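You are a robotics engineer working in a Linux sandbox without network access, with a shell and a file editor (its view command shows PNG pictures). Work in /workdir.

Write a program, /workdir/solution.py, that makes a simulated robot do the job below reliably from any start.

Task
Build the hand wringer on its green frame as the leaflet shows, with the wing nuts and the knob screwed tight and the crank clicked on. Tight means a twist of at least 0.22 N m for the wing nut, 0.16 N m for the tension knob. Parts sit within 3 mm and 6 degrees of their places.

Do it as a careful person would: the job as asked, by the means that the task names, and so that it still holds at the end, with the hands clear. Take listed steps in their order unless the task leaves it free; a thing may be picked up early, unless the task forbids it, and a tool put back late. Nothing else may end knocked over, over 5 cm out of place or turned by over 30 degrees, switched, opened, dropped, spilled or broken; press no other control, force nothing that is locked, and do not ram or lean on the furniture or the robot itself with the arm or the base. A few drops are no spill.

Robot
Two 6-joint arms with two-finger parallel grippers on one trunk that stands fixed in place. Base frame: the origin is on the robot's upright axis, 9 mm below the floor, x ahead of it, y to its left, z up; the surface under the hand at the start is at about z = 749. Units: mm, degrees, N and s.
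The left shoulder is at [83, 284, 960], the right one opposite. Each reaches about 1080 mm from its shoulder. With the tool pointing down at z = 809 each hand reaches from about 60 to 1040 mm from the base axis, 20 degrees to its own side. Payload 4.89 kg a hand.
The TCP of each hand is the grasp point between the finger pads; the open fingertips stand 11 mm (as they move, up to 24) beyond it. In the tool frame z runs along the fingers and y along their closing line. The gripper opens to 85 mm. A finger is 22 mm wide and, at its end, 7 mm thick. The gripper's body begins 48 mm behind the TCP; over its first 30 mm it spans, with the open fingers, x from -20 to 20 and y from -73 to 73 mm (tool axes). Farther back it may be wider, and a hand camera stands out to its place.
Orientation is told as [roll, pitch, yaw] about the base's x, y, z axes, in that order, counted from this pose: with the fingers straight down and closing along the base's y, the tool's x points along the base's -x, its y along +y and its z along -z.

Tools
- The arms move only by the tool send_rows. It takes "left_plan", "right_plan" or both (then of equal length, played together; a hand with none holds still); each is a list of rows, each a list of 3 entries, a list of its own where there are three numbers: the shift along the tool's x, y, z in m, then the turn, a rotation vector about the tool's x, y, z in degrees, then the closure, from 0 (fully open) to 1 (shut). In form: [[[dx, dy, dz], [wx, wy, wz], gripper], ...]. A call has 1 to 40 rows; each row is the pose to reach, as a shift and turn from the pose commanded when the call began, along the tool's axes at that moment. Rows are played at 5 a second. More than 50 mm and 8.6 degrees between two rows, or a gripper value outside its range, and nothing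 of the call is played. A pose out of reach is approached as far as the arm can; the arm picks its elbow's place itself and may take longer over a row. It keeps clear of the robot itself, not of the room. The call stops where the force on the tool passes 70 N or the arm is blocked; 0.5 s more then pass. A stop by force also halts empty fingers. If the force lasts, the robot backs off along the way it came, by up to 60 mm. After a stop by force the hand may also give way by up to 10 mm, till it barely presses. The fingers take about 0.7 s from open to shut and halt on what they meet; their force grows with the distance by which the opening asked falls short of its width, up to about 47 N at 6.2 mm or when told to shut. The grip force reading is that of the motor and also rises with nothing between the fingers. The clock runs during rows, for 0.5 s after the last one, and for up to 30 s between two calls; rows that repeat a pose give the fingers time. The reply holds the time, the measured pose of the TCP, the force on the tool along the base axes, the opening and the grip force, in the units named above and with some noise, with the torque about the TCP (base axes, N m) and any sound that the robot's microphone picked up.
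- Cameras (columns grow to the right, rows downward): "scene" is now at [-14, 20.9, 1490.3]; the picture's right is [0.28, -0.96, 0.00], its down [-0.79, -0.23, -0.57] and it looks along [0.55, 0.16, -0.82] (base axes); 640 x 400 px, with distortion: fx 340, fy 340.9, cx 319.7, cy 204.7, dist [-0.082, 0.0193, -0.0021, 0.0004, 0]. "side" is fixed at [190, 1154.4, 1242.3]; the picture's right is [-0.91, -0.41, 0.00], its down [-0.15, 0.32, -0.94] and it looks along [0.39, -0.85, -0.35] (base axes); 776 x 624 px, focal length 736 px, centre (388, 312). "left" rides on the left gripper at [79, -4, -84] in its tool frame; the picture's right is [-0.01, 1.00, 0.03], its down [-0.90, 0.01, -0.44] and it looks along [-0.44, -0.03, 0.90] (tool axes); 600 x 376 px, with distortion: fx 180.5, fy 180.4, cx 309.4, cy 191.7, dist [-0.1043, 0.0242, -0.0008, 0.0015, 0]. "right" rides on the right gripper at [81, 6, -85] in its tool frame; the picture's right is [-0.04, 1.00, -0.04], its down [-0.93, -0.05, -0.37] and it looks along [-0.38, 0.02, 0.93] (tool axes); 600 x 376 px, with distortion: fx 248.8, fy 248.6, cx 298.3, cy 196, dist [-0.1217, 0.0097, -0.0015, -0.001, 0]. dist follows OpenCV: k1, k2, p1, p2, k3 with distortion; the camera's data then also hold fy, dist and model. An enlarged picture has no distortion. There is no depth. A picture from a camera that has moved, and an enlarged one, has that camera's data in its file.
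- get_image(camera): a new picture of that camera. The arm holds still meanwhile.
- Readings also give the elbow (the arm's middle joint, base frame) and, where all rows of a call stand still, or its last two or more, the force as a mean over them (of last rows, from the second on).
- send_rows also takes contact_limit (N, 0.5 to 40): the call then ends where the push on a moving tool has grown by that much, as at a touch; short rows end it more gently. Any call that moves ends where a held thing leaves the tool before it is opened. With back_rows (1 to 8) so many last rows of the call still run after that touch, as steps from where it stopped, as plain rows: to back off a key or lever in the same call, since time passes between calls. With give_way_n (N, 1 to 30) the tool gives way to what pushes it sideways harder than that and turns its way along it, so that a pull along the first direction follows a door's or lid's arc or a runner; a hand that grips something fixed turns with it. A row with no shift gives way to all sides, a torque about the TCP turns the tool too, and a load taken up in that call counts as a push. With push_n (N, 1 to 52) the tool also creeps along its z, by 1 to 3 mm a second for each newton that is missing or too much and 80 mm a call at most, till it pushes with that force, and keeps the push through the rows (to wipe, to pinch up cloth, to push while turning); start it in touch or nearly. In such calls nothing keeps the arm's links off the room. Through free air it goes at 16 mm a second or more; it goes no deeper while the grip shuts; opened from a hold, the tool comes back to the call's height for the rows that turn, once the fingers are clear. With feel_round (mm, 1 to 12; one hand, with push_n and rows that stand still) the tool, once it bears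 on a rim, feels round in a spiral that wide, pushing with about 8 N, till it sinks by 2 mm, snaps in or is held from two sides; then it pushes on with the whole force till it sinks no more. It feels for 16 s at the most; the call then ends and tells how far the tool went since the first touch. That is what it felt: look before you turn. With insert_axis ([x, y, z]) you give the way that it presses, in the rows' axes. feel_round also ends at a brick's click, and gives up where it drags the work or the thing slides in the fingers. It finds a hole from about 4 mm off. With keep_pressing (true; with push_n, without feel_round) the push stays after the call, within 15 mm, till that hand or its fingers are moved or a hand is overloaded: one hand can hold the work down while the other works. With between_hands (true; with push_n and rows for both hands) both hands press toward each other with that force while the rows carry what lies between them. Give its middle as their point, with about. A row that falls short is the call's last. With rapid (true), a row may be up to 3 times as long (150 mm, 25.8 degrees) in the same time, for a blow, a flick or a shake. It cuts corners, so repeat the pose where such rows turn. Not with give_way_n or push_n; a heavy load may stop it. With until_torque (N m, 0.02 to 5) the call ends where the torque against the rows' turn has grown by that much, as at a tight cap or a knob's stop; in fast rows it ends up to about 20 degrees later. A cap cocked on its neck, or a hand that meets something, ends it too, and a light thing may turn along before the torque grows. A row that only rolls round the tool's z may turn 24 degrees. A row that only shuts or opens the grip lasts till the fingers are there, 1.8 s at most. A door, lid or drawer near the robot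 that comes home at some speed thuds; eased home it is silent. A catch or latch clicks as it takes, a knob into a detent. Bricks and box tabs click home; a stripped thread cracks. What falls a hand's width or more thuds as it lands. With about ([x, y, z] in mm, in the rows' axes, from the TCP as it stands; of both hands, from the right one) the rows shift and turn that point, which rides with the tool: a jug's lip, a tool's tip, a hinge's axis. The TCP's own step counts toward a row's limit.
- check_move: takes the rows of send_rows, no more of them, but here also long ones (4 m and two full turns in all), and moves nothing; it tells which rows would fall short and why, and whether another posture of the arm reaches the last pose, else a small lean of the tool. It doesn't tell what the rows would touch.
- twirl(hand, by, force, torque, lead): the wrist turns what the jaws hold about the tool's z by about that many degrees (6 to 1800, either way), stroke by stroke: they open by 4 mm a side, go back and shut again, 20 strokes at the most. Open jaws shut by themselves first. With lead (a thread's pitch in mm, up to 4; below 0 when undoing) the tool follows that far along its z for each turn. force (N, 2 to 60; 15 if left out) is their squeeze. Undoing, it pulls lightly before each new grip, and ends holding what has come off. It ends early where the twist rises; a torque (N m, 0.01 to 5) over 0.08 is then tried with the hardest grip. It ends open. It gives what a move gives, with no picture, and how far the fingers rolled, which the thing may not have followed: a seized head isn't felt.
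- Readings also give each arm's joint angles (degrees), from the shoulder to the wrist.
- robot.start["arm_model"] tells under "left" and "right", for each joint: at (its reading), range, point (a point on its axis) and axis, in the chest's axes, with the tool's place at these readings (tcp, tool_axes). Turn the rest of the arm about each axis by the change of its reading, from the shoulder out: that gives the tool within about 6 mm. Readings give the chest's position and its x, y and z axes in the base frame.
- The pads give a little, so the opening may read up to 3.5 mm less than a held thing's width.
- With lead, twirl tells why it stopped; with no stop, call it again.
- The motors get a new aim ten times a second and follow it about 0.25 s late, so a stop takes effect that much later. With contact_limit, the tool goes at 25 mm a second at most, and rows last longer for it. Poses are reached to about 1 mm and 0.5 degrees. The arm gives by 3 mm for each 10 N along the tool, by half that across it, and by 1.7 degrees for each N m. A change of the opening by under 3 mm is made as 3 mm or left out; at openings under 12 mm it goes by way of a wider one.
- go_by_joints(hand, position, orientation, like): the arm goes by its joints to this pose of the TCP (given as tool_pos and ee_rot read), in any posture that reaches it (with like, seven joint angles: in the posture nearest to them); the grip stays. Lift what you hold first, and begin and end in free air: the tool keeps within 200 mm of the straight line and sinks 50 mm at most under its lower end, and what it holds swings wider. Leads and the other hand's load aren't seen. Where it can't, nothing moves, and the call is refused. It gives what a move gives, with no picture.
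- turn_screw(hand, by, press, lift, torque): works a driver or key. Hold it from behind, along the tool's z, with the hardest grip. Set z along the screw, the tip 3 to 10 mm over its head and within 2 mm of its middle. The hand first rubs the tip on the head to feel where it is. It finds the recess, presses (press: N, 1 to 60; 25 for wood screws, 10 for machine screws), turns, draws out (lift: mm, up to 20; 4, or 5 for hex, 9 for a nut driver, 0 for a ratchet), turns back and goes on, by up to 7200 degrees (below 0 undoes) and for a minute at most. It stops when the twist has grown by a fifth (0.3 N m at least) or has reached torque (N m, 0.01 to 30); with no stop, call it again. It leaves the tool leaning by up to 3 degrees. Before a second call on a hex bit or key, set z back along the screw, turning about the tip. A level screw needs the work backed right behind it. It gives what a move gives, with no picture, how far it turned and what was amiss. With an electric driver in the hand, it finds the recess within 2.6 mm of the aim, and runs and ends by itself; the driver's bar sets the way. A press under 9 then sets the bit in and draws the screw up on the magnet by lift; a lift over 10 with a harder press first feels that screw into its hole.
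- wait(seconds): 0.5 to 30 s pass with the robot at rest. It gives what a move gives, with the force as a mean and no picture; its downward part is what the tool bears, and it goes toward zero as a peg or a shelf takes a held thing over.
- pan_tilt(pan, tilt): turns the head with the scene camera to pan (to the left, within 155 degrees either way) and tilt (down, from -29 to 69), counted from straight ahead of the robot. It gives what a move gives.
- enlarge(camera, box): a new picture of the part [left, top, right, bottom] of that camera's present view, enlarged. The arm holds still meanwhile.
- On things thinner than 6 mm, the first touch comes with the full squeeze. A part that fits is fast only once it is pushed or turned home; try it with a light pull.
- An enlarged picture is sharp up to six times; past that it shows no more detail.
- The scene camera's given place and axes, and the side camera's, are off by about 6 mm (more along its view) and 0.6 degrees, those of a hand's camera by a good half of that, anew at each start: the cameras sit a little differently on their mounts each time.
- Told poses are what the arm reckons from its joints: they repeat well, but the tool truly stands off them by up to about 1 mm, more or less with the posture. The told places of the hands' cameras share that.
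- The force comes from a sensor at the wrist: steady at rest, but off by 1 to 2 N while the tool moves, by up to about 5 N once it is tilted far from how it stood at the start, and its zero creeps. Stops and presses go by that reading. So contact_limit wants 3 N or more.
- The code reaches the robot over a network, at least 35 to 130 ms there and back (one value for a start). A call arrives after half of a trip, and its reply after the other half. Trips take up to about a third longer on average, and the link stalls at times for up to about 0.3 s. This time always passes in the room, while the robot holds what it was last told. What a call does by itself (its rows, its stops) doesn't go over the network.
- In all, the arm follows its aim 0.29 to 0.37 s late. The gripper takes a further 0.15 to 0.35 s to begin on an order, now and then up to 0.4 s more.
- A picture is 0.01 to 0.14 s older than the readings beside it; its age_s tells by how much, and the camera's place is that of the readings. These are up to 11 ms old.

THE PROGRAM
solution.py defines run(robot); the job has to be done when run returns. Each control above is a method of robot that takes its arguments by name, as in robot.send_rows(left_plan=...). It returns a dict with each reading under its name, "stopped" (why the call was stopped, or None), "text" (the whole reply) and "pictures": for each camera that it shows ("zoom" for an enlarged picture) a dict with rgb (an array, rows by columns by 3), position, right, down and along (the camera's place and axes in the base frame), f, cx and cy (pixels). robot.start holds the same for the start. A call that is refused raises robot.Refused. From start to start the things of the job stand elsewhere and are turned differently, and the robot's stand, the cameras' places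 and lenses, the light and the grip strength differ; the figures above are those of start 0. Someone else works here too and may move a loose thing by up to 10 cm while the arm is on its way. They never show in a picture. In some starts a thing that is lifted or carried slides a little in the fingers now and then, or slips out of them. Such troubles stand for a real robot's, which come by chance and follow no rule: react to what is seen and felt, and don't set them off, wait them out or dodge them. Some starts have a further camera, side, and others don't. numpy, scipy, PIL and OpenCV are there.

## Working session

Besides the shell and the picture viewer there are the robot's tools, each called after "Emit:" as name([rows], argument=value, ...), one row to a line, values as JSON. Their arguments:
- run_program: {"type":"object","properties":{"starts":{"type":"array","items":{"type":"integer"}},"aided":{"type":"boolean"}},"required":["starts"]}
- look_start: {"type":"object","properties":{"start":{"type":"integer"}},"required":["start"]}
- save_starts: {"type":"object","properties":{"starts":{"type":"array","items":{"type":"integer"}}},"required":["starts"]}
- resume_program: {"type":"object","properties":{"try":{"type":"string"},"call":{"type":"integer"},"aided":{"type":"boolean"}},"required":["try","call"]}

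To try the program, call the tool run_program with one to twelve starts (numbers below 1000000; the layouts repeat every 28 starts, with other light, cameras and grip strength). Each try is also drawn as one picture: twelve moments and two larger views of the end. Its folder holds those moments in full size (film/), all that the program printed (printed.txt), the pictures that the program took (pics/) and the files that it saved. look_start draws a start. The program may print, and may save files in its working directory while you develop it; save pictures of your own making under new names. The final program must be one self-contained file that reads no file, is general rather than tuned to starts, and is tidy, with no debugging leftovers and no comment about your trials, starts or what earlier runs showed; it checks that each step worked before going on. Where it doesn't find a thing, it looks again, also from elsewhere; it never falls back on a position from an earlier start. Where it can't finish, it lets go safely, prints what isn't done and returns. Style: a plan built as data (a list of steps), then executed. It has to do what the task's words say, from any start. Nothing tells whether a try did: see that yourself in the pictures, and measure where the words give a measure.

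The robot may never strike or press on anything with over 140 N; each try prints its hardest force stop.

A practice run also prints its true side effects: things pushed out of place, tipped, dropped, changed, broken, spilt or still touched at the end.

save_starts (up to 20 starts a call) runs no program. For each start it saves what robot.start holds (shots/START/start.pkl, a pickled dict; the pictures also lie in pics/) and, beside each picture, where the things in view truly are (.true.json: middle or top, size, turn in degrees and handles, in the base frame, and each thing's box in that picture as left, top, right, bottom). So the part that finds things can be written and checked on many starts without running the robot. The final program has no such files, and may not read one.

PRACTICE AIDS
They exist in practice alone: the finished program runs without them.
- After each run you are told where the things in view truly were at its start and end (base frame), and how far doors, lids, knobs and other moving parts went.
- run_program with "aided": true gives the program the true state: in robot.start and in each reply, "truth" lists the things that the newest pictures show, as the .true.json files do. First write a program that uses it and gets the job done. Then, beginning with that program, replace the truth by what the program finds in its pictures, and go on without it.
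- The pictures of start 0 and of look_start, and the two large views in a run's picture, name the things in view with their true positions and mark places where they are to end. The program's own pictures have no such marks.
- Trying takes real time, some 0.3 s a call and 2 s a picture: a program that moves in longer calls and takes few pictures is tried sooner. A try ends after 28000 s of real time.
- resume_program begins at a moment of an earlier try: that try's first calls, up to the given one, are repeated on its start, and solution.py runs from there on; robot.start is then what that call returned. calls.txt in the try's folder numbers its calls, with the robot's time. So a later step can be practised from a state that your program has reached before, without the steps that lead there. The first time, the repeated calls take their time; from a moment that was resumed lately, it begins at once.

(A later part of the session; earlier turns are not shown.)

View /tmp/a.png

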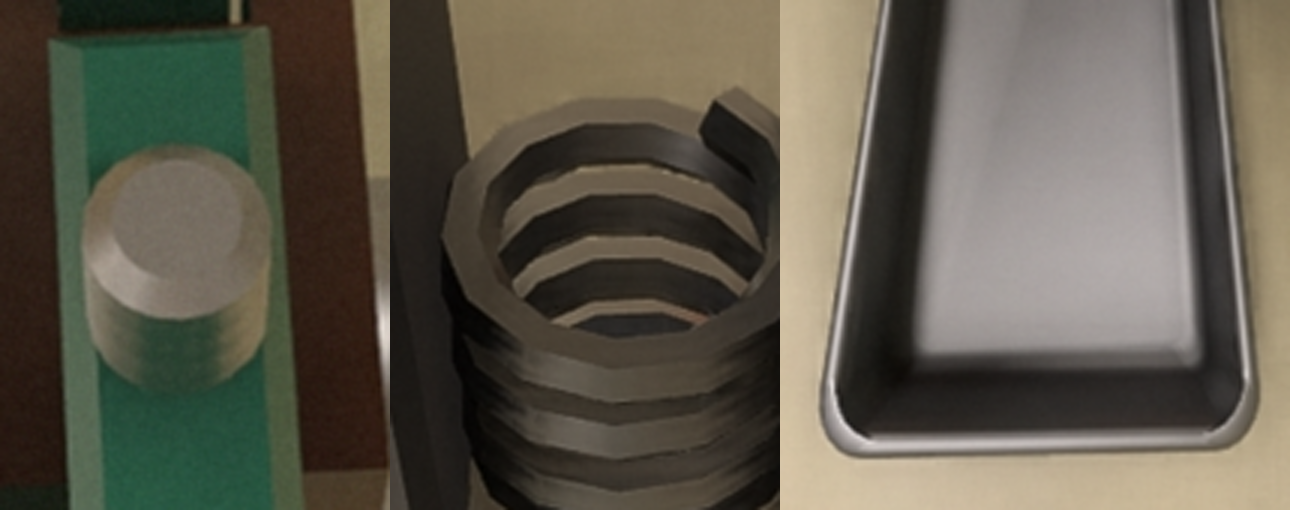

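```bash
cd /workdir && ls dev runs | head -100 && wc -l dev/p*.py
```

```text
[ctx3] leaflet = A3 420x297 leaning back 30 deg (top 150 behind foot, 258 high); grid lines: x -201..201 step 67.2, from foot 8, 94.5, 182, 269 along slope. cradle = H: rails at y=+-55 (10 wide), x +-72, ~14 high; rollers 80 apart.
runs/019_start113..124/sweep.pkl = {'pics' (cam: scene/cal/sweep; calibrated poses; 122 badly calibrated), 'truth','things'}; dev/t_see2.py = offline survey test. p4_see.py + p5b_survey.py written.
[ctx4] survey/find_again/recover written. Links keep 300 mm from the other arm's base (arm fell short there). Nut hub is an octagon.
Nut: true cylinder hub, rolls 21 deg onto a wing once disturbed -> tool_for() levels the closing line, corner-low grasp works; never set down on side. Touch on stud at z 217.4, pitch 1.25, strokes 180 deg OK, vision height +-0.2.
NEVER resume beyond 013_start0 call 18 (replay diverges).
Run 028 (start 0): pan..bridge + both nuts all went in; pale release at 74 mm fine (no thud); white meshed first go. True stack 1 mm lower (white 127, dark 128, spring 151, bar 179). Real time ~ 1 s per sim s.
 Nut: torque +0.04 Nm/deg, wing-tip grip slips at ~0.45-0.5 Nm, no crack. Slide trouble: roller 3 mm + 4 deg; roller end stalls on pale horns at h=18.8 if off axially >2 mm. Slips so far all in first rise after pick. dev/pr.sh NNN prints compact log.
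dev:
PARTS
base0.py
build.sh
dump.py
fake.py
frame_fit.pkl
lib.py
m_frame.py
m_grip.py
m_parts.py
m_sock.py
meas.py
mont.py
p1_geom.py
p2_parts.py
p3_robot.py
p4_see.py
p5_world.py
p5b_survey.py
p6_hand.py
p7_job.py
pr.sh
see1.sh
see2.sh
t_cal.py
t_col.py
t_crop.py
t_ik.py
t_leaf.py
t_maps.py
t_plan.py
t_route.py
t_see0.py
t_see1.py
t_see2.py
t_show.py
t_x.py
tri.py
x_dev.py
x_exp1.py
x_exp2.py
x_exp3.py
x_seed.py
x_servo.py
x_sweep.py

runs:
003_start0
004_start0
005_start0
006_start0
007_start3
008_start0
009_start0
010_start0
011_start0
012_start0
013_start0
014_start0
015_start0
016_start0
017_start101
017_start102
017_start103
017_start104
017_start105
017_start106
017_start107
017_start108
017_start109
017_start110
017_start111
017_start112
018_start113
019_start113
019_start114
019_start115
019_start116
019_start117
019_start118
019_start119
019_start120
019_start121
019_start122
019_start123
019_start124
020_start0
021_start0
022_start0
023_start0
024_start0
025_start0
026_start0
027_start0
028_start0
  320 dev/p1_geom.py
  201 dev/p2_parts.py
  180 dev/p3_robot.py
  220 dev/p4_see.py
  161 dev/p5_world.py
  179 dev/p5b_survey.py
  190 dev/p6_hand.py
  234 dev/p7_job.py
 1685 total
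```

```bash
cd /workdir/dev && cat p1_geom.py p2_parts.py
```

```text
import functools
import itertools
import math
from dataclasses import dataclass, field

import cv2
import numpy as np
from scipy.optimize import least_squares
from scipy.spatial import ConvexHull, KDTree
from scipy.spatial.transform import Rotation


# ---------------------------------------------------------------- poses (4 x 4 matrices, mm and degrees)

def shift(x=0.0, y=0.0, z=0.0):
    T = np.eye(4)
    T[:3, 3] = x, y, z
    return T


def turn(x=0.0, y=0.0, z=0.0):
    T = np.eye(4)
    T[:3, :3] = cv2.Rodrigues(np.radians(np.array([x, y, z], float)))[0]
    return T


def motion(six):
    """The pose that is shifted by the first three numbers and turned by the last three."""
    T = turn(*six[3:])
    T[:3, 3] = six[:3]
    return T


def six_of(T):
    return np.r_[T[:3, 3], Rotation.from_matrix(T[:3, :3]).as_rotvec(degrees=True)]


def inv(T):
    U = np.eye(4)
    U[:3, :3] = T[:3, :3].T
    U[:3, 3] = -T[:3, :3].T @ T[:3, 3]
    return U


def apply(T, points):
    return np.asarray(points, float) @ T[:3, :3].T + T[:3, 3]


def unit(v):
    v = np.asarray(v, float)
    return v / np.maximum(np.linalg.norm(v, axis=-1, keepdims=True), 1e-9)


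def heading(v):
    return math.degrees(math.atan2(v[1], v[0]))


def wrap(angle, period=360.0):
    return (angle + period / 2) % period - period / 2


def apart(A, B):
    """Distance and angle between two poses."""
    d = six_of(inv(A) @ B)
    return np.linalg.norm(d[:3]), np.linalg.norm(d[3:])


# ---------------------------------------------------------------- shapes made of convex solids

def box(xs, ys, zs):
    return np.array([(x, y, z) for x in xs for y in ys for z in zs], float)


def pm(half):
    return -half, half


def lathe(profile, at=(0, 0, 0), axis=2, sides=24):
    """A solid of revolution from (radius, height) pairs."""
    a = np.arange(sides) * 2 * np.pi / sides
    points = np.vstack([np.c_[r * np.cos(a), r * np.sin(a), np.full(sides, h)] for r, h in profile])
    return np.roll(points, axis + 1, axis=1) + at


def mirrored(solids, *axes):
    for axis in axes:
        solids = list(solids) + [s * np.where(np.arange(3) == axis, -1, 1) for s in solids]
    return solids


class Shape:
    """A union of convex solids, with the rims of its holes, and points strewn along its edges."""

    def __init__(self, solids, rims=(), step=2.0):
        self.solids = solids
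        self.corners = np.vstack(list(solids) + [ring for ring, _ in rims])
        planes, edges, first = [], [], 0
        for k, solid in enumerate(solids):
            hull = ConvexHull(solid)
            planes.append(np.unique(hull.equations.round(5), axis=0))
            for i, (triangle, others) in enumerate(zip(hull.simplices, hull.neighbors)):
                for opposite, j in enumerate(others):
                    n1, n2 = hull.equations[i, :3], hull.equations[j, :3]
                    if i < j and n1 @ n2 < 0.9995:
                        edges.append((*(np.delete(triangle, opposite) + first), k, *n1, *n2))
            first += len(solid)
        for ring, normal in rims:
            edges += [(first + i, first + (i + 1) % len(ring), -1, *normal, *normal) for i in range(len(ring))]
            first += len(ring)
        self.planes = np.vstack(planes)
        self.starts = np.cumsum([0] + [len(p) for p in planes[:-1]])
        self._strew(np.array(edges), step)
        self.low, self.high = self.corners.min(0), self.corners.max(0)
        self.centre = (self.low + self.high) / 2
        self.radius = np.linalg.norm(self.corners - self.centre, axis=1).max()
        skin = np.vstack([self.corners, self.points])
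        self.skin = skin[np.unique(np.round(skin / 4), axis=0, return_index=True)[1]]

    def _strew(self, edges, step):
        ends = edges[:, :2].astype(int)
        length = np.linalg.norm(self.corners[ends[:, 1]] - self.corners[ends[:, 0]], axis=1)
        count = np.maximum(1, np.round(length / step)).astype(int)
        which = np.repeat(np.arange(len(edges)), count)
        part = np.concatenate([(np.arange(n) + 0.5) / n for n in count])
        a, b = self.corners[ends[which, 0]], self.corners[ends[which, 1]]
        points, n1, n2 = a + (b - a) * part[:, None], edges[which, 3:6], edges[which, 6:9]
        rim = edges[which, 2] < 0
        off1 = self.depth(points + 0.1 * unit(n1 - n2) + 0.02 * n1) > 0
        off2 = self.depth(points + 0.1 * unit(n2 - n1) + 0.02 * n2) > 0
        ahead = self.depth(points + 0.1 * unit(n1 + n2)) > 0
        keep = rim | ~(off1 | off2) | ((off1 != off2) & ahead)
        self.points, self.along = points[keep], unit(b - a)[keep]
        self.n1, self.n2 = n1[keep], n2[keep]
        self.sharp = (rim | ((n1 * n2).sum(1) < 0.87))[keep]
        self.weight = (length / count / step)[which][keep]
        self.ends, self.part = ends[which][keep], part[keep]

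    def depth(self, points):
        """How deep each point lies inside the shape (negative outside)."""
        height = points @ self.planes[:, :3].T + self.planes[:, 3]
        return -np.maximum.reduceat(height, self.starts, axis=1).min(1)

    def hides(self, eye, points, slack=0.5):
        """Whether the shape lies between the eye and each point."""
        ray = (points - eye).astype(np.float32)
        rate = ray @ self.planes[:, :3].T.astype(np.float32)
        rate[np.abs(rate) < 1e-6] = 1e-6
        at = -(self.planes[:, :3] @ eye + self.planes[:, 3] + 0.05).astype(np.float32) / rate
        enter = np.maximum.reduceat(np.where(rate < 0, at, 0), self.starts, axis=1)
        leave = np.minimum.reduceat(np.where(rate > 0, at, 1), self.starts, axis=1)
        return ((leave - enter) * np.linalg.norm(ray, axis=1)[:, None] > slack * 0.1).any(1)

    def edges_seen(self, eye, most=None):
        """Indices of the edge points that show from the eye, and which of them are on an outline."""
        to_eye = eye - self.points
        f1, f2 = (self.n1 * to_eye).sum(1) > 0, (self.n2 * to_eye).sum(1) > 0
        index = np.flatnonzero((f1 != f2) | (self.sharp & f1))
        if most and len(index) > most:
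            index = index[np.linspace(0, len(index) - 1, most).astype(int)]
        index = index[~self.hides(eye, self.points[index])]
        return index, (f1 != f2)[index]


def distance(shape, pose, other, other_pose, limit):
    """About how far two shapes are apart, up to the limit; negative where they overlap."""
    T = inv(other_pose) @ pose
    if np.linalg.norm(apply(T, shape.centre) - other.centre) < shape.radius + other.radius + limit:
        for a, b, U in ((shape, other, T), (other, shape, inv(T))):
            points = apply(U, a.skin)
            points = points[((points > b.low - limit) & (points < b.high + limit)).all(1)]
            if len(points):
                limit = min(limit, -b.depth(points).max())
    return limit


# ---------------------------------------------------------------- pictures

class Picture:
    """A picture with its camera. A hand's picture keeps the tool's pose, so the camera's mount can be corrected."""

    def __init__(self, data, pose=None, tool=None):
        self.rgb = data["rgb"]
        self.height, self.width = self.rgb.shape[:2]
        self.f = np.array([data["f"], data.get("fy", data["f"])], float)
        self.centre = np.array([data["cx"], data["cy"]], float)
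        self.dist = None if data.get("dist") is None else np.array(data["dist"], float)
        self.pose = camera_pose(data) if pose is None else pose
        self.tool = tool
        self.smooth = cv2.GaussianBlur(np.sqrt(self.rgb.astype(np.float32) + 6) * 16, (0, 0), 0.8)

    def pixels(self, points):
        """Pixels of points that are given in the camera's axes."""
        xy = points[:, :2] / np.maximum(points[:, 2:], 1.0)
        if self.dist is not None:
            k1, k2, p1, p2, _ = self.dist
            x, y = xy.T
            r2 = np.minimum(x * x + y * y, 0.9 / (3 * abs(k1)) if k2 < 0.45 * k1 * k1 else 9)
            xy = xy * (1 + k1 * r2 + k2 * r2 * r2)[:, None] + np.c_[2 * p1 * x * y + p2 * (r2 + 2 * x * x),
                                                                    2 * p2 * x * y + p1 * (r2 + 2 * y * y)]
        return xy * self.f + self.centre

    def project(self, points):
        return self.pixels(apply(inv(self.pose), np.atleast_2d(points)))

    def inside(self, uv, margin=0):
        return (uv >= margin).all(-1) & (uv <= np.array([self.width, self.height]) - 1 - margin).all(-1)

    def rays(self, uv):
        xy = (np.atleast_2d(uv) - self.centre) / self.f
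        if self.dist is not None:
            xy = cv2.undistortPointsIter(xy[:, None].astype(float), np.eye(3), self.dist, None, None,
                                         (cv2.TERM_CRITERIA_COUNT, 30, 0))[:, 0]
        return unit(np.c_[xy, np.ones(len(xy))] @ self.pose[:3, :3].T)

    def on_level(self, uv, z):
        """Where the rays of these pixels meet the level z."""
        rays = self.rays(uv)
        return self.pose[:3, 3] + rays * (z - self.pose[2, 3]) / np.minimum(rays[:, 2:], -0.05)

    def scale(self, point):
        """Pixels to the millimetre at a point."""
        return self.f[0] / max((point - self.pose[:3, 3]) @ self.pose[:3, 2], 30.0)


def camera_pose(data):
    T = shift(*data["position"])
    T[:3, :3] = Rotation.from_matrix(np.c_[data["right"], data["down"], data["along"]]).as_matrix()
    return T


def sample(image, uv):
    uv = uv.astype(np.float32)
    flat = uv.reshape(len(uv), -1, 2)
    values = cv2.remap(image, flat[..., 0], flat[..., 1], cv2.INTER_LINEAR, borderMode=cv2.BORDER_REPLICATE)
    return values.reshape(uv.shape[:-1] + image.shape[2:])


# ---------------------------------------------------------------- fitting a shape to the edges in pictures

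def shown_edges(picture, shape, in_camera, screens=(), most=700):
    """The edge points that show when the shape has this pose in the camera's axes: indices, pixels, normals,
    and which are on an outline. Screens are other shapes, with their poses in the base frame, that may hide it."""
    index, outline = shape.edges_seen(inv(in_camera)[:3, 3], most)
    points = apply(in_camera, shape.points[index])
    uv = picture.pixels(points)
    along = picture.pixels(points + 0.2 * shape.along[index] @ in_camera[:3, :3].T) - uv
    keep = picture.inside(uv, 3) & (points[:, 2] > 20)
    keep &= np.linalg.norm(along, axis=1) * points[:, 2] > 0.05 * picture.f[0]
    for screen, pose in screens:
        if keep.any():
            T = inv(pose) @ picture.pose
            keep[keep] = ~screen.hides(T[:3, 3], apply(T, points[keep]))
    return index[keep], uv[keep], unit(along[keep])[:, ::-1] * [1, -1], outline[keep]


def edge_offsets(picture, uv, normal, reach, choices=3):
    """The strongest edges across each point within reach pixels: their offsets and strengths."""
    steps = np.arange(-math.ceil(reach) - 2, math.ceil(reach) + 3)
    line = uv[:, None] + normal[:, None] * steps[:, None]
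    side = (normal[:, ::-1] * [1, -1])[:, None]
    profile = sum(sample(picture.smooth, line + k * side) for k in (-2, -1, 0, 1, 2)) / 5
    slope = np.linalg.norm(profile[:, 2:] - profile[:, :-2], axis=2) / 2
    before, here, after = slope[:, :-2], slope[:, 1:-1], slope[:, 2:]
    peak = np.where((here > before) & (here >= after), here, 0)
    offset = steps[2:-2] + 0.5 * (before - after) / np.minimum(before - 2 * here + after, -1e-6)
    best = np.argsort(-peak, axis=1)[:, :choices]
    return np.take_along_axis(offset, best, 1), np.take_along_axis(peak, best, 1)


def fit_edges(views, shape, place, spread, reaches, screens=()):
    """Finds the numbers x for which the shape, at place(x, picture) in each camera's axes, lies on the pictures'
    edges. spread tells how far each number may be from zero; reaches (mm) are the search widths, round by round.
    Returns x, its standard errors and the share of the outline that has an edge under it."""
    x, spread = np.zeros(len(spread)), np.asarray(spread, float)
    errors, support = spread.copy(), 0.0
    for reach in reaches:
        matches = []
        for picture in views:
            T = place(x, picture)
            index, uv, normal, outline = shown_edges(picture, shape, T, screens)
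            if len(index) >= 5:
                scale = picture.f[0] / np.median(apply(T, shape.points[index])[:, 2])
                width = max(reach * scale, 2.0)
                offset, strength = edge_offsets(picture, uv, normal, width)
                found = (uv * normal).sum(1)[:, None] + offset
                trust = np.clip((strength - 1.0) / np.where(outline, 9.0, 6.0)[:, None], 0, 1)
                matches.append((picture, index, normal, outline, found, trust, width))
        if not matches:
            return x, spread, 0.0
        for narrowing in (0.7, 0.5, 0.35, 0.3):
            lhs, rhs, held, shown = np.diag(1 / spread ** 2), -x / spread ** 2, 0.0, 1e-9
            for picture, index, normal, outline, found, trust, width in matches:
                def across(y):
                    return (picture.pixels(apply(place(y, picture), shape.points[index])) * normal).sum(1)
                now = across(x)
                slope = np.stack([(across(x + 0.01 * e) - now) / 0.01 for e in np.eye(len(x))], 1)
                miss = found - now[:, None]
                vote = trust * np.exp(-0.5 * (miss / max(width * narrowing, 0.7)) ** 2)
                pick = vote.argmax(1)[:, None]
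                miss, vote = np.take_along_axis(miss, pick, 1)[:, 0], np.take_along_axis(vote, pick, 1)[:, 0]
                weight = vote * shape.weight[index] * 0.5
                lhs += slope.T @ (slope * weight[:, None])
                rhs += slope.T @ (miss * weight)
                held += (shape.weight[index] * outline * np.minimum(1, 3 * vote) * (np.abs(miss) < max(1.5, width / 2))).sum()
                shown += (shape.weight[index] * outline).sum()
            x = x + np.linalg.solve(lhs, rhs)
        errors, support = np.sqrt(np.diag(np.linalg.inv(lhs))), held / shown
    return x, errors, support


def refine(views, shape, pose, spread, reaches=(4, 2, 1, 0.6), screens=(), axes=None):
    """The shape's pose fitted to the pictures, and the fit's support. The six spreads count about the shape's
    middle, along the given axes (those of the base if none are given)."""
    pivot = shift(*apply(pose, shape.centre))
    if axes is not None:
        pivot[:3, :3] = axes[:3, :3]
    rest = inv(pivot) @ pose
    x, _, support = fit_edges(views, shape, lambda x, p: inv(p.pose) @ pivot @ motion(x) @ rest,
                              spread, reaches, screens)
    return pivot @ motion(x) @ rest, support


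# ---------------------------------------------------------------- the gripper

X, Y, Z = np.eye(3)
FULL_GAP = 85.0


def fingertip(gap):
    """How far the fingertips stand beyond the TCP at this opening."""
    return math.sqrt(57.5 ** 2 - (37 - (FULL_GAP - gap) / 2) ** 2) - 33


def slab(half, outline):
    return np.array([(x, y, z) for y, z in outline for x in pm(half)], float)


@functools.lru_cache(None)
def gripper(gap, whole=True):
    """The gripper in the tool's axes, at an opening of whole millimetres; if whole, with its wrist and camera."""
    y, t = gap / 2, fingertip(gap)
    swing = math.asin(37 / 57.5) - math.asin((37 - (FULL_GAP - gap) / 2) / 57.5)
    ky = 30.6 + 31.5 * math.cos(swing) + 3.75 * math.sin(swing)
    kz = -83.5 + 31.5 * math.sin(swing) - 3.75 * math.cos(swing)
    finger = [box(pm(11), (y, y + 7), (t - 37.5, t)),
              slab(7.5, [(y + 7, t - 4), (y + 12.5, t - 6), (y + 13, t - 38), (y + 7, t - 38)]),
              slab(13.5, [(y + 7, t - 42), (y + 28, t - 44), (y + 31, t - 49), (ky + 6, kz), (ky, kz - 6), (ky - 6, kz)]),
              slab(19.5, [(y + 2, t - 43), (y + 8, t - 38), (y + 14, t - 44), (19, -82), (8, -77)]),
              slab(7, [(25, -90), (ky, kz - 6), (ky, kz + 6), (25, -78)])]
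    body = [np.vstack([box(pm(17), pm(24), (-60,)), lathe([(39, -100), (39, -145)], sides=12)]),
            lathe([(41, -145), (41, -200)], sides=12), box((-55, -30), pm(25), (-130, -85)),
            apply(shift(86, 0, -94) @ turn(y=-25), box(pm(19), pm(21), pm(17))), box((35, 80), pm(8), (-130, -98))]
    return Shape(mirrored(finger, 1) + (body if whole else body[:1]), step=5.0)


@dataclass(eq=False)
class Grasp:
    pose: np.ndarray      # of the tool, in the part's axes
    width: float
    cost: float = 0.0

    @property
    def opening(self):
        return min(FULL_GAP, self.width + 13)


ALL_ROUND = tuple(range(-180, 180, 15))


def pinches(points, closing, width, beyond, tilts=(0,), approach=-Z):
    """Grasps that close through one of the points and whose fingertips reach so far beyond it; the tool is
    tilted about the closing line, and either way round. Earlier points and depths are the better ones."""
    found = []
    for (i, point), (j, depth), tilt in itertools.product(enumerate(points), enumerate(beyond), tilts):
        z = turn(*closing * tilt)[:3, :3] @ approach
        T = shift(*(point + z * (depth - fingertip(width))))
        T[:3, :3] = np.c_[np.cross(closing, z), closing, z]
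        found += [Grasp(T @ turn(z=spin), width, 0.5 * i + j + abs(tilt) / 15) for spin in (0, 180)]
    return found


def along(ys, z):
    return [(0, y, z) for y in ys]


# ---------------------------------------------------------------- the wringer
# The frame's axes: x across it, y along the rollers toward the gears, z up from the table under its middle.

POST_Y, POST_TOP, SLOT_FLOOR, STUD_TOP = 105.0, 198.0, 58.0, 226.3
GREY_AXIS, WHITE_AXIS, BRIDGE_TOP, BOSS_TOP, BAR_TOP = 82.0, 128.0, 210.0, 218.0, 192.0
STUDS = ((-26.0, POST_Y), (26.0, -POST_Y))


def rim(radius, at, axis=2, side=1):
    return lathe([(radius, 0)], at, axis, 16), side * np.eye(3)[axis]


def peg(radius, bottom, top, x=0.0, y=0.0, chamfer=1.2):
    return lathe([(radius, bottom), (radius, top - chamfer), (radius - chamfer, top)], (x, y, 0), sides=16)


def frame_shape():
    post = np.vstack([box((10.5, 36), (100, 110), (SLOT_FLOOR, POST_TOP - 5)), box((13.5, 36), (101.5, 108.5), (POST_TOP,))])
    solids = mirrored([post, box((30.2, 83.8), (73.2, 99.8), (73, 80)), peg(3.5, 80, 91.3, 60, 82)], 0, 1)
    solids += mirrored([box(pm(36), (100, 110), (8, SLOT_FLOOR)), box(pm(19.8), (88, 91), (8, 12))], 1)
    solids += mirrored([box((28, 31), pm(59.8), (8, 12)), box((32.8, 36.6), (110, 149), (50, 60)),
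                        box((24, 32.8), (110, 117), (50, 59))], 0)
    solids += [box(pm(44.6), (-121.8, 150.5), (0, 8)), box(pm(36.6), (110, 149), (8, 50)),
               box(pm(36.6), (149, 152.3), (50, 60.5))]
    for x, y in STUDS:
        solids += [peg(4, POST_TOP, STUD_TOP, x, y, 1.0), peg(3.85, POST_TOP, 208.3, -x, y)]
    return Shape(solids, step=3.0)


def bearing_solids():
    horn = np.vstack([box((10.3, 18), (5.7, 11.7), (14,)), box((11.8, 18), (7.1, 11.7), (23,))])
    return [box(pm(10), pm(5.7), (0, 14))] + mirrored([box(pm(18), (5.7, 11.7), (0, 14))], 1) + mirrored([horn], 0, 1)


def roller_solids():
    return [lathe([(21, -91.5), (23, -89.5), (23, 89.5), (21, 91.5)], axis=1, sides=32),
            lathe([(9.9, -120.5), (9.9, 120.5)], axis=1), lathe([(25.8, 120.5), (25.8, 132.5)], axis=1)]


def pan_solids():
    corner = np.array([(x, y, z) for x, y in ((25.6, 81), (24.3, 84.3), (21, 85.6), (21, 84), (24, 81)) for z in (0, 22)])
    return ([box(pm(24), pm(84), (0, 1.5))] + mirrored([box((24, 25.6), pm(81), (0, 22))], 0)
            + mirrored([box(pm(21), (84, 85.6), (0, 22))], 1) + mirrored([corner], 0, 1))


def nut_solids():
    outline = ((6, 1.8), (11.5, 1.8), (19.8, 12), (19.8, 21.3), (12.8, 21.3), (6, 10))
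    return [lathe([(9, 0), (9, 11)])] + mirrored([np.array([(x, y, z) for x, z in outline for y in pm(1.8)])], 0)


def leaflet_shape():
    lean = turn(y=30)
    cells = [box((0,), (y, y + 134.4), (z, z + 87))[[0, 1, 3, 2]] for y in (-201.6, -67.2, 67.2) for z in (8, 95, 182)]
    return Shape([apply(lean, box((0, 2), pm(210), (0, 297)))], [(apply(lean, cell), -lean[:3, 0]) for cell in cells], step=6.0)


def spins(step):
    return [turn(z=angle) for angle in range(0, 360, step)]


@dataclass(eq=False)
class Kind:
    name: str
    paints: str                                   # of its solids, in order; the last one is for all the rest
    shape: Shape
    count: int
    faces: list                                   # turns from its own axes to the ways in which it can lie; it is set down on the first
    twins: list                                   # turns that leave it the same
    holds: list = field(default_factory=list)     # grasps with which it is fitted
    others: list = field(default_factory=list)    # further grasps, to move it or to turn it over on the table
    raised: float = 0.0                           # how far it lies above the table
    round: bool = False                           # whether its turn about its own z is of no account
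    wrench: Grasp = None                          # the grasp with which it is screwed down
    pitch: float = 0.0

    def __post_init__(self):
        rests = []
        for face in self.faces:
            x, y, _ = apply(face, self.shape.centre)
            rests.append(shift(-x, -y, self.raised - apply(face, self.shape.corners)[:, 2].min()) @ face)
        self.faces = rests


UPRIGHT = np.eye(4)
SLIGHT = (0, -15, 15, -30, 30)
FRAME = Kind("frame", "green", frame_shape(), 1, [UPRIGHT], [UPRIGHT])
PAN = Kind("drip pan", "steel", Shape(pan_solids()), 1, [UPRIGHT], spins(180),
           pinches(along((22, 10, 35), 15), X, 52, (6,), (0, -15, 15)), pinches(along((0, 45, 65), 15), X, 52, (6,), SLIGHT))
PALE = Kind("pale bearing block", "wood", Shape(bearing_solids(), step=1.0), 2, [UPRIGHT], spins(180),
            pinches([(0, 0, 9.5)], Y, 23.4, (4.5, 1.5, -0.5), SLIGHT + (-45, 45, -53, 53)),
            pinches([(0, 0, 9.5)], Y, 23.4, (4.5, 0), ALL_ROUND) + pinches([(0, 0, 9.5)], X, 36, (4.5, 0), ALL_ROUND))
DARK = Kind("dark bearing block", "brown",
            Shape([s * [1, 1, -1] + [0, 0, 23] for s in bearing_solids()] + [peg(5.2, 23, 34, chamfer=2)], step=1.0),
            2, [UPRIGHT], spins(180), pinches([(0, 0, 17)], Y, 23.4, (4,), SLIGHT),
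            pinches([(0, 0, 16)], Y, 23.4, (5, 0), ALL_ROUND) + pinches([(0, 0, 16)], X, 36, (5, 0), ALL_ROUND))
SPRING = Kind("coil spring", "wire", Shape([lathe([(9.3, 0.5), (9.3, 27)])], [rim(6.8, (0, 0, 27))], step=1.0), 2, [UPRIGHT],
              spins(30), pinches([(0, 0, 17)], Y, 18.4, (5,), SLIGHT), pinches([(0, 0, 14)], Y, 18.4, (5, 0), ALL_ROUND), round=True)
GREY = Kind("grey roller", "grey steel", Shape(roller_solids() + [lathe([(6.3, -139), (6.3, -120.5)], axis=1)]), 1, [UPRIGHT], [UPRIGHT],
            pinches(along((15, -15, 28), 0), X, 46, (11,), (0, -15, 15)), raised=4.9)
WHITE = Kind("white roller", "white steel", Shape(roller_solids()), 1, [UPRIGHT], [UPRIGHT], GREY.holds, raised=4.9)
BAR = Kind("pressure bar", "brown", Shape([box(pm(15), pm(98.4), (0, 12))] + mirrored([box(pm(9.7), (98.4, 115.2), (0, 12))], 1)),
           1, [UPRIGHT], spins(180), pinches(along((0, 20, 40), 7), X, 30, (4.5, 2), (0, -15, 15)),
           pinches(along((60, 80), 7), X, 30, (4.5, 0), SLIGHT))
GUARD = Kind("gear guard", "red", Shape([box(pm(31.9), (12.4, 14.9), (0, 107.7)), box(pm(29.4), (-14.9, 12.4), (105.2, 107.7))]
                                 + mirrored([box((29.4, 31.9), (-14.9, 12.4), (0, 107.7))], 0)),
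             1, [UPRIGHT], [UPRIGHT], pinches([(0, 3, 97)], X, 64, (8,), SLIGHT), pinches([(0, 0, 95)], X, 64, (8,), ALL_ROUND))
BRIDGE = Kind("top bridge", "green", Shape([box(pm(13.9), pm(93.6), (0, 12)), lathe([(13, 12), (13, 20)])]
                                  + mirrored([box(pm(35.9), (93.6, 116.4), (0, 12))], 1),
                                  [rim(4.75, (x, y, 12)) for x in pm(26) for y in pm(POST_Y)] + [rim(6.6, (0, 0, 20))]),
              1, [UPRIGHT], spins(180), pinches(along((0, 20, 40), 7), X, 28, (4.5, 2), (0, -15, 15)),
              pinches(along((60, 75), 7), X, 28, (4.5, 0), SLIGHT))
HALFWAY = (-45, 45, -37, 37, -53, 53)
NUT = Kind("wing nut", "brass", Shape(nut_solids(), [rim(3.9, (0, 0, 0), side=-1), rim(3.9, (0, 0, 11))], step=1.0), 2,
           [UPRIGHT] + [turn(x=90) @ turn(z=roll) for roll in (0, -21, 21)], spins(180),
           pinches([(0, 0, 10.5)], X, 39.8, (1.3, -0.2, -1.9, -3.5), (0,) + HALFWAY),
           round=True, wrench=pinches([(0, 0, 16.5)], X, 39.8, (8,))[0], pitch=1.25)
KNOB = Kind("tension knob", "black steel",
            Shape([np.vstack([lathe([(20, 49), (20, 60.5)], sides=6), lathe([(10.6, 44.6)], sides=6)]),
                   lathe([(3.9, 0), (4.8, 1), (4.8, 44.6)], sides=16)], step=1.0),
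            1, [turn(x=90) @ turn(z=90), turn(x=90)], spins(60), pinches([(0, 0, 55)], Y, 38, (8,), HALFWAY),
            pinches([(0, 0, 55)], Y, 38, (8,), ALL_ROUND), round=True, wrench=pinches([(0, 0, 55)], Y, 38, (12,))[0], pitch=1.5)
BOARD = Kind("feed board", "wood", Shape([box(pm(26), pm(97), (0, 12))], [rim(4.25, (0, y, 12)) for y in pm(82)]), 2, [UPRIGHT],
             spins(180), pinches(along((0, 15, -15), 7), X, 52, (4.5,)), pinches(along((30, 50, 70), 7), X, 52, (4.5, 0), SLIGHT))
CRANK = Kind("crank", "red red wood", Shape([lathe([(12.8, -23.5), (12.8, 0)], axis=1), box((0, 65.5), (-21.8, -12.2), pm(4.8)),
                             lathe([(8.8, -21.8), (13, -32), (13, -76), (9, -82)], (58, 0, 0), axis=1)],
                            [(box(pm(5.85), (0,), pm(5.85))[[0, 1, 3, 2]], Y)], step=1.5),
             1, [UPRIGHT], [UPRIGHT], pinches([(58, -45, 0)], X, 26, (10, 7), SLIGHT),
             pinches([(28, -17, 0)], Y, 9.8, (9, 4), SLIGHT))
SQUARE = Shape([box(pm(5.5), (-18.5, 0), pm(5.5)), lathe([(9.9, 0), (9.9, 3.5)], axis=1)], step=0.7)      # the grey roller's end
STAND = Kind("wooden stand", "wood", Shape([box(pm(26), pm(26), (0, 3.3)), box(pm(20), pm(20), (3.3, 24))]), 1,
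             [UPRIGHT, turn(x=180)], spins(90))
CRADLE = Kind("cradle", "wood", Shape([box(pm(20), pm(49), (0, 5))] + mirrored([box(pm(72), (48, 62), (0, 8))], 1)), 1,
              [UPRIGHT], spins(180))
LEAFLET = Kind("leaflet", "print", leaflet_shape(), 1, [UPRIGHT], [UPRIGHT])
FACING = (FRAME, LEAFLET)      # these face the robot
LOOSE = (GUARD, BRIDGE, CRANK, BOARD, BAR, GREY, WHITE, PAN, KNOB, STAND, DARK, NUT, PALE, SPRING)
```

```bash
cd /workdir/dev && cat p3_robot.py
```

```text
# ---------------------------------------------------------------- the arms and cameras

class Trouble(Exception):
    """Something did not go as it should; the step looks again and retries."""


DOWN = turn(y=180)
SCATTER = np.diag([0.3, 0.3, 0.3, 0.2, 0.2, 0.2]) ** 2


def upright_tool(x, y, z, yaw=0.0):
    return shift(x, y, z) @ turn(z=yaw) @ DOWN


def between(A, B, length=40.0, angle=7.5):
    """Poses in even steps from A (left out) to B."""
    d = six_of(inv(A) @ B)
    n = max(1, math.ceil(np.linalg.norm(d[:3]) / length), math.ceil(np.linalg.norm(d[3:]) / angle))
    return [A @ motion(d * k / n) for k in range(1, n + 1)]


def enlarged(robot, camera, view, points, margin):
    """An enlarged picture of the part of the view that holds the points."""
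    near = np.atleast_2d(points)
    near = near[(near - view.pose[:3, 3]) @ view.pose[:3, 2] > 25]
    size = np.array([view.width, view.height], float)
    uv = np.clip(view.project(near), 0, size) if len(near) else np.array([[0, 0], size])
    pad = margin * view.scale(near.mean(0)) if len(near) else 0
    half = size / 2 * np.clip(((np.ptp(uv, axis=0) + 2 * pad) / size).max(), 1 / 6, 1)
    if half[0] > 0.42 * size[0]:
        return robot.get_image(camera=camera)["pictures"][camera]
    middle = np.clip((uv.min(0) + uv.max(0)) / 2, half, size - half)
    return robot.enlarge(camera=camera, box=[int(v) for v in np.r_[middle - half, middle + half]])["pictures"]["zoom"]


class Arm:
    def __init__(self, robot, name):
        self.robot, self.name = robot, name
        self.side = 1 if name == "left" else -1
        model = robot.start["arm_model"][name]
        point, axis = np.array(model["point"]) + robot.start["chest position"], np.array(model["axis"])
        across, wrist = axis[1], point[6] + axis[6] * ((point[5] - point[6]) @ axis[6])
        self.shoulder = np.r_[point[0, :2], point[1, 2]]
        self.upper, self.fore, self.knuckle = (np.linalg.norm(np.cross(b - a, across)) for a, b in
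                                               ((point[1], point[3]), (point[3], point[4]), (point[4], wrist)))
        self.offset = (wrist - point[0]) @ across
        self.hand = np.linalg.norm(np.array(model["tcp"]) + robot.start["chest position"] - wrist)
        self.closure, self.load = 0.0, None
        self.barred = []          # places to which the wrist did not get
        self.read(robot.start)
        self.aim, self.doubt = self.pose, 0.05 * SCATTER
        self.view = Picture(robot.start["pictures"][name])
        self.told_mount = inv(self.pose) @ self.view.pose
        self.mount = self.told_mount.copy()

    def read(self, reply):
        self.pose = shift(*reply[self.name + "_tool_pos"])
        self.pose[:3, :3] = Rotation.from_euler("xyz", reply[self.name + "_ee_rot"], degrees=True).as_matrix() @ DOWN[:3, :3]
        self.gap = reply[self.name + "_finger_gap"]
        self.force = np.array(reply[self.name + "_contact_force"])
        self.torque = np.array(reply[self.name + "_wrist_torque"])
        self.reply = reply
        return reply

    def posture(self, tool):
        """For a pose of the tool: the arm's heading, the wrist's spin and points along the arm's last links,
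        or None where the arm cannot take it with ease."""
        z = tool[:3, 2]
        wrist = tool[:3, 3] - self.hand * z
        span = wrist - self.shoulder
        if math.hypot(*span[:2]) < abs(self.offset) + 60 or (wrist[0] < 230 and abs(wrist[1]) < 300):
            return None
        course = math.atan2(span[1], span[0]) - math.asin(self.offset / math.hypot(*span[:2]))
        ahead = np.array([math.cos(course), math.sin(course), 0])
        across = np.array([-ahead[1], ahead[0], 0])
        if abs(z @ across) > 0.93:
            return None
        link = unit(np.cross(z, across))
        knuckle = wrist - self.knuckle * link
        r, h = (knuckle - self.shoulder) @ ahead, knuckle[2] - self.shoulder[2]
        cosine = (r * r + h * h - self.upper ** 2 - self.fore ** 2) / (2 * self.upper * self.fore)
        if not -0.88 < cosine < 0.975:
            return None
        bend = math.acos(cosine)
        lean = math.atan2(r, h) - math.atan2(self.fore * math.sin(bend), self.upper + self.fore * cosine)
        pitch = math.degrees(lean + bend + math.atan2(link[2], link @ ahead))
        spin = math.degrees(math.atan2(-np.cross(link, tool[:3, 0]) @ -z, -link @ tool[:3, 0]))
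        if not -55 < pitch < 262 or abs(spin) > 171:
            return None
        elbow = self.shoulder + self.upper * (math.sin(lean) * ahead + math.cos(lean) * Z)
        forearm = knuckle - self.offset * across
        outward = -np.sign(self.offset) * across
        links = ((wrist + 45 * z, wrist - 20 * z), (wrist, knuckle - 20 * link), (knuckle, forearm + 25 * outward), (forearm, elbow))
        links = np.vstack([np.linspace(a, b, 2 + int(np.linalg.norm(a - b) / 35)) for a, b in links])
        if np.linalg.norm(links[:, :2] - self.shoulder[:2] * [1, -1], axis=1).min() < 300 \
                or any(np.linalg.norm(wrist - point) < 50 for point in self.barred):
            return None
        return math.degrees(course), spin, links

    def reckon(self, aim, doubt=0.0):
        """Rows count from the commanded pose, which is not told: it is tracked, and drawn toward the measured one."""
        step = inv(self.aim) @ aim
        carry = np.kron(np.eye(2), step[:3, :3].T)
        carry[:3, 3:] = step[:3, :3].T @ np.cross(np.radians(step[:3, 3]), np.eye(3))
        self.aim, self.doubt = aim, carry @ self.doubt @ carry.T + (doubt + 0.003) * SCATTER
        miss = six_of(inv(aim) @ self.pose)
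        if np.linalg.norm(self.force[:2]) < 4 and abs(self.force[2]) < 9:
            if miss @ np.linalg.solve(self.doubt + SCATTER, miss) > 40:
                self.doubt += 20 * SCATTER
            gain = self.doubt @ np.linalg.inv(self.doubt + SCATTER)
            self.aim, self.doubt = aim @ motion(gain @ miss), self.doubt - gain @ self.doubt

    def follow(self, poses, closure=None, settle=0, **options):
        """Plays the poses, as rows; returns why the arm stopped early, or None."""
        if closure is not None:
            self.closure = float(np.clip(closure, 0, 1))
        poses = list(poses) + [poses[-1]] * settle
        while poses:
            back, rows = inv(self.aim), []
            for pose in poses[:40]:
                d = six_of(back @ pose)
                if np.linalg.norm(d[3:]) > 165:
                    break
                rows.append([(d[:3] / 1000).tolist(), d[3:].tolist(), self.closure])
            stopped = self.read(self.robot.send_rows(**{self.name + "_plan": rows}, **options))["stopped"]
            if "push_n" in options or "give_way_n" in options:
                self.reckon(self.pose, 30)
            elif stopped:
                line = [T for a, b in zip([self.aim] + poses, poses[:len(rows)]) for T in between(a, b, 0.5, 0.5)]
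                self.reckon(min(line, key=lambda T: sum(apart(T, self.pose))), 2)
            else:
                self.reckon(poses[len(rows) - 1])
            if stopped:
                return stopped
            poses = poses[len(rows):]
            if poses:
                poses = between(self.aim, poses[0], 48, 8.4) + poses[1:]
        return None

    def move(self, goal, length=40.0, angle=7.5, **options):
        return self.follow(between(self.aim, goal, length, angle), **options)

    def settle_at(self, goal):
        """Goes to a nearby pose in free air, exactly."""
        for _ in range(3):
            stopped = self.move(goal, 20, 4, settle=1)
            if stopped or apart(self.pose, goal)[0] < 0.7:
                return stopped
        return None

    def feel_to(self, goal, limit=6.0, length=3.0):
        """Goes straight to the pose, slowly, unless the tool meets something on the way."""
        return self.move(goal, length, 1.5, contact_limit=limit)

    def roll(self, angle, step=22.5, pitch=0.0, **options):
        """Turns the tool about its own axis, along a thread of that pitch; returns why it stopped early, or None."""
        count = math.ceil(abs(angle) / step)
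        for turns in np.array_split(np.full(count, angle / count), math.ceil(count / 40)):
            before = self.reply[self.name + "_joint angles"][-1]
            rows = [[[0, 0, pitch * a / 360e3], [0, 0, a], self.closure] for a in turns.cumsum().tolist()]
            stopped = self.read(self.robot.send_rows(**{self.name + "_plan": rows}, **options))["stopped"]
            done = before - self.reply[self.name + "_joint angles"][-1] if stopped else turns.sum()
            self.reckon(self.aim @ shift(z=pitch * done / 360) @ turn(z=done), 2 if stopped else 0)
            if stopped:
                return stopped
        return None

    def set_gap(self, gap):
        self.follow([self.aim], closure=(FULL_GAP - gap) / FULL_GAP)

    def look(self, points, margin=12.0):
        self.view.pose = self.pose @ self.mount
        data = enlarged(self.robot, self.name, self.view, points, margin)
        tool = camera_pose(data) @ inv(self.told_mount)
        return Picture(data, tool @ self.mount, tool)

    def screen(self, picture):
        return gripper(round(min(max(self.gap, 0), FULL_GAP)), False), picture.tool
```

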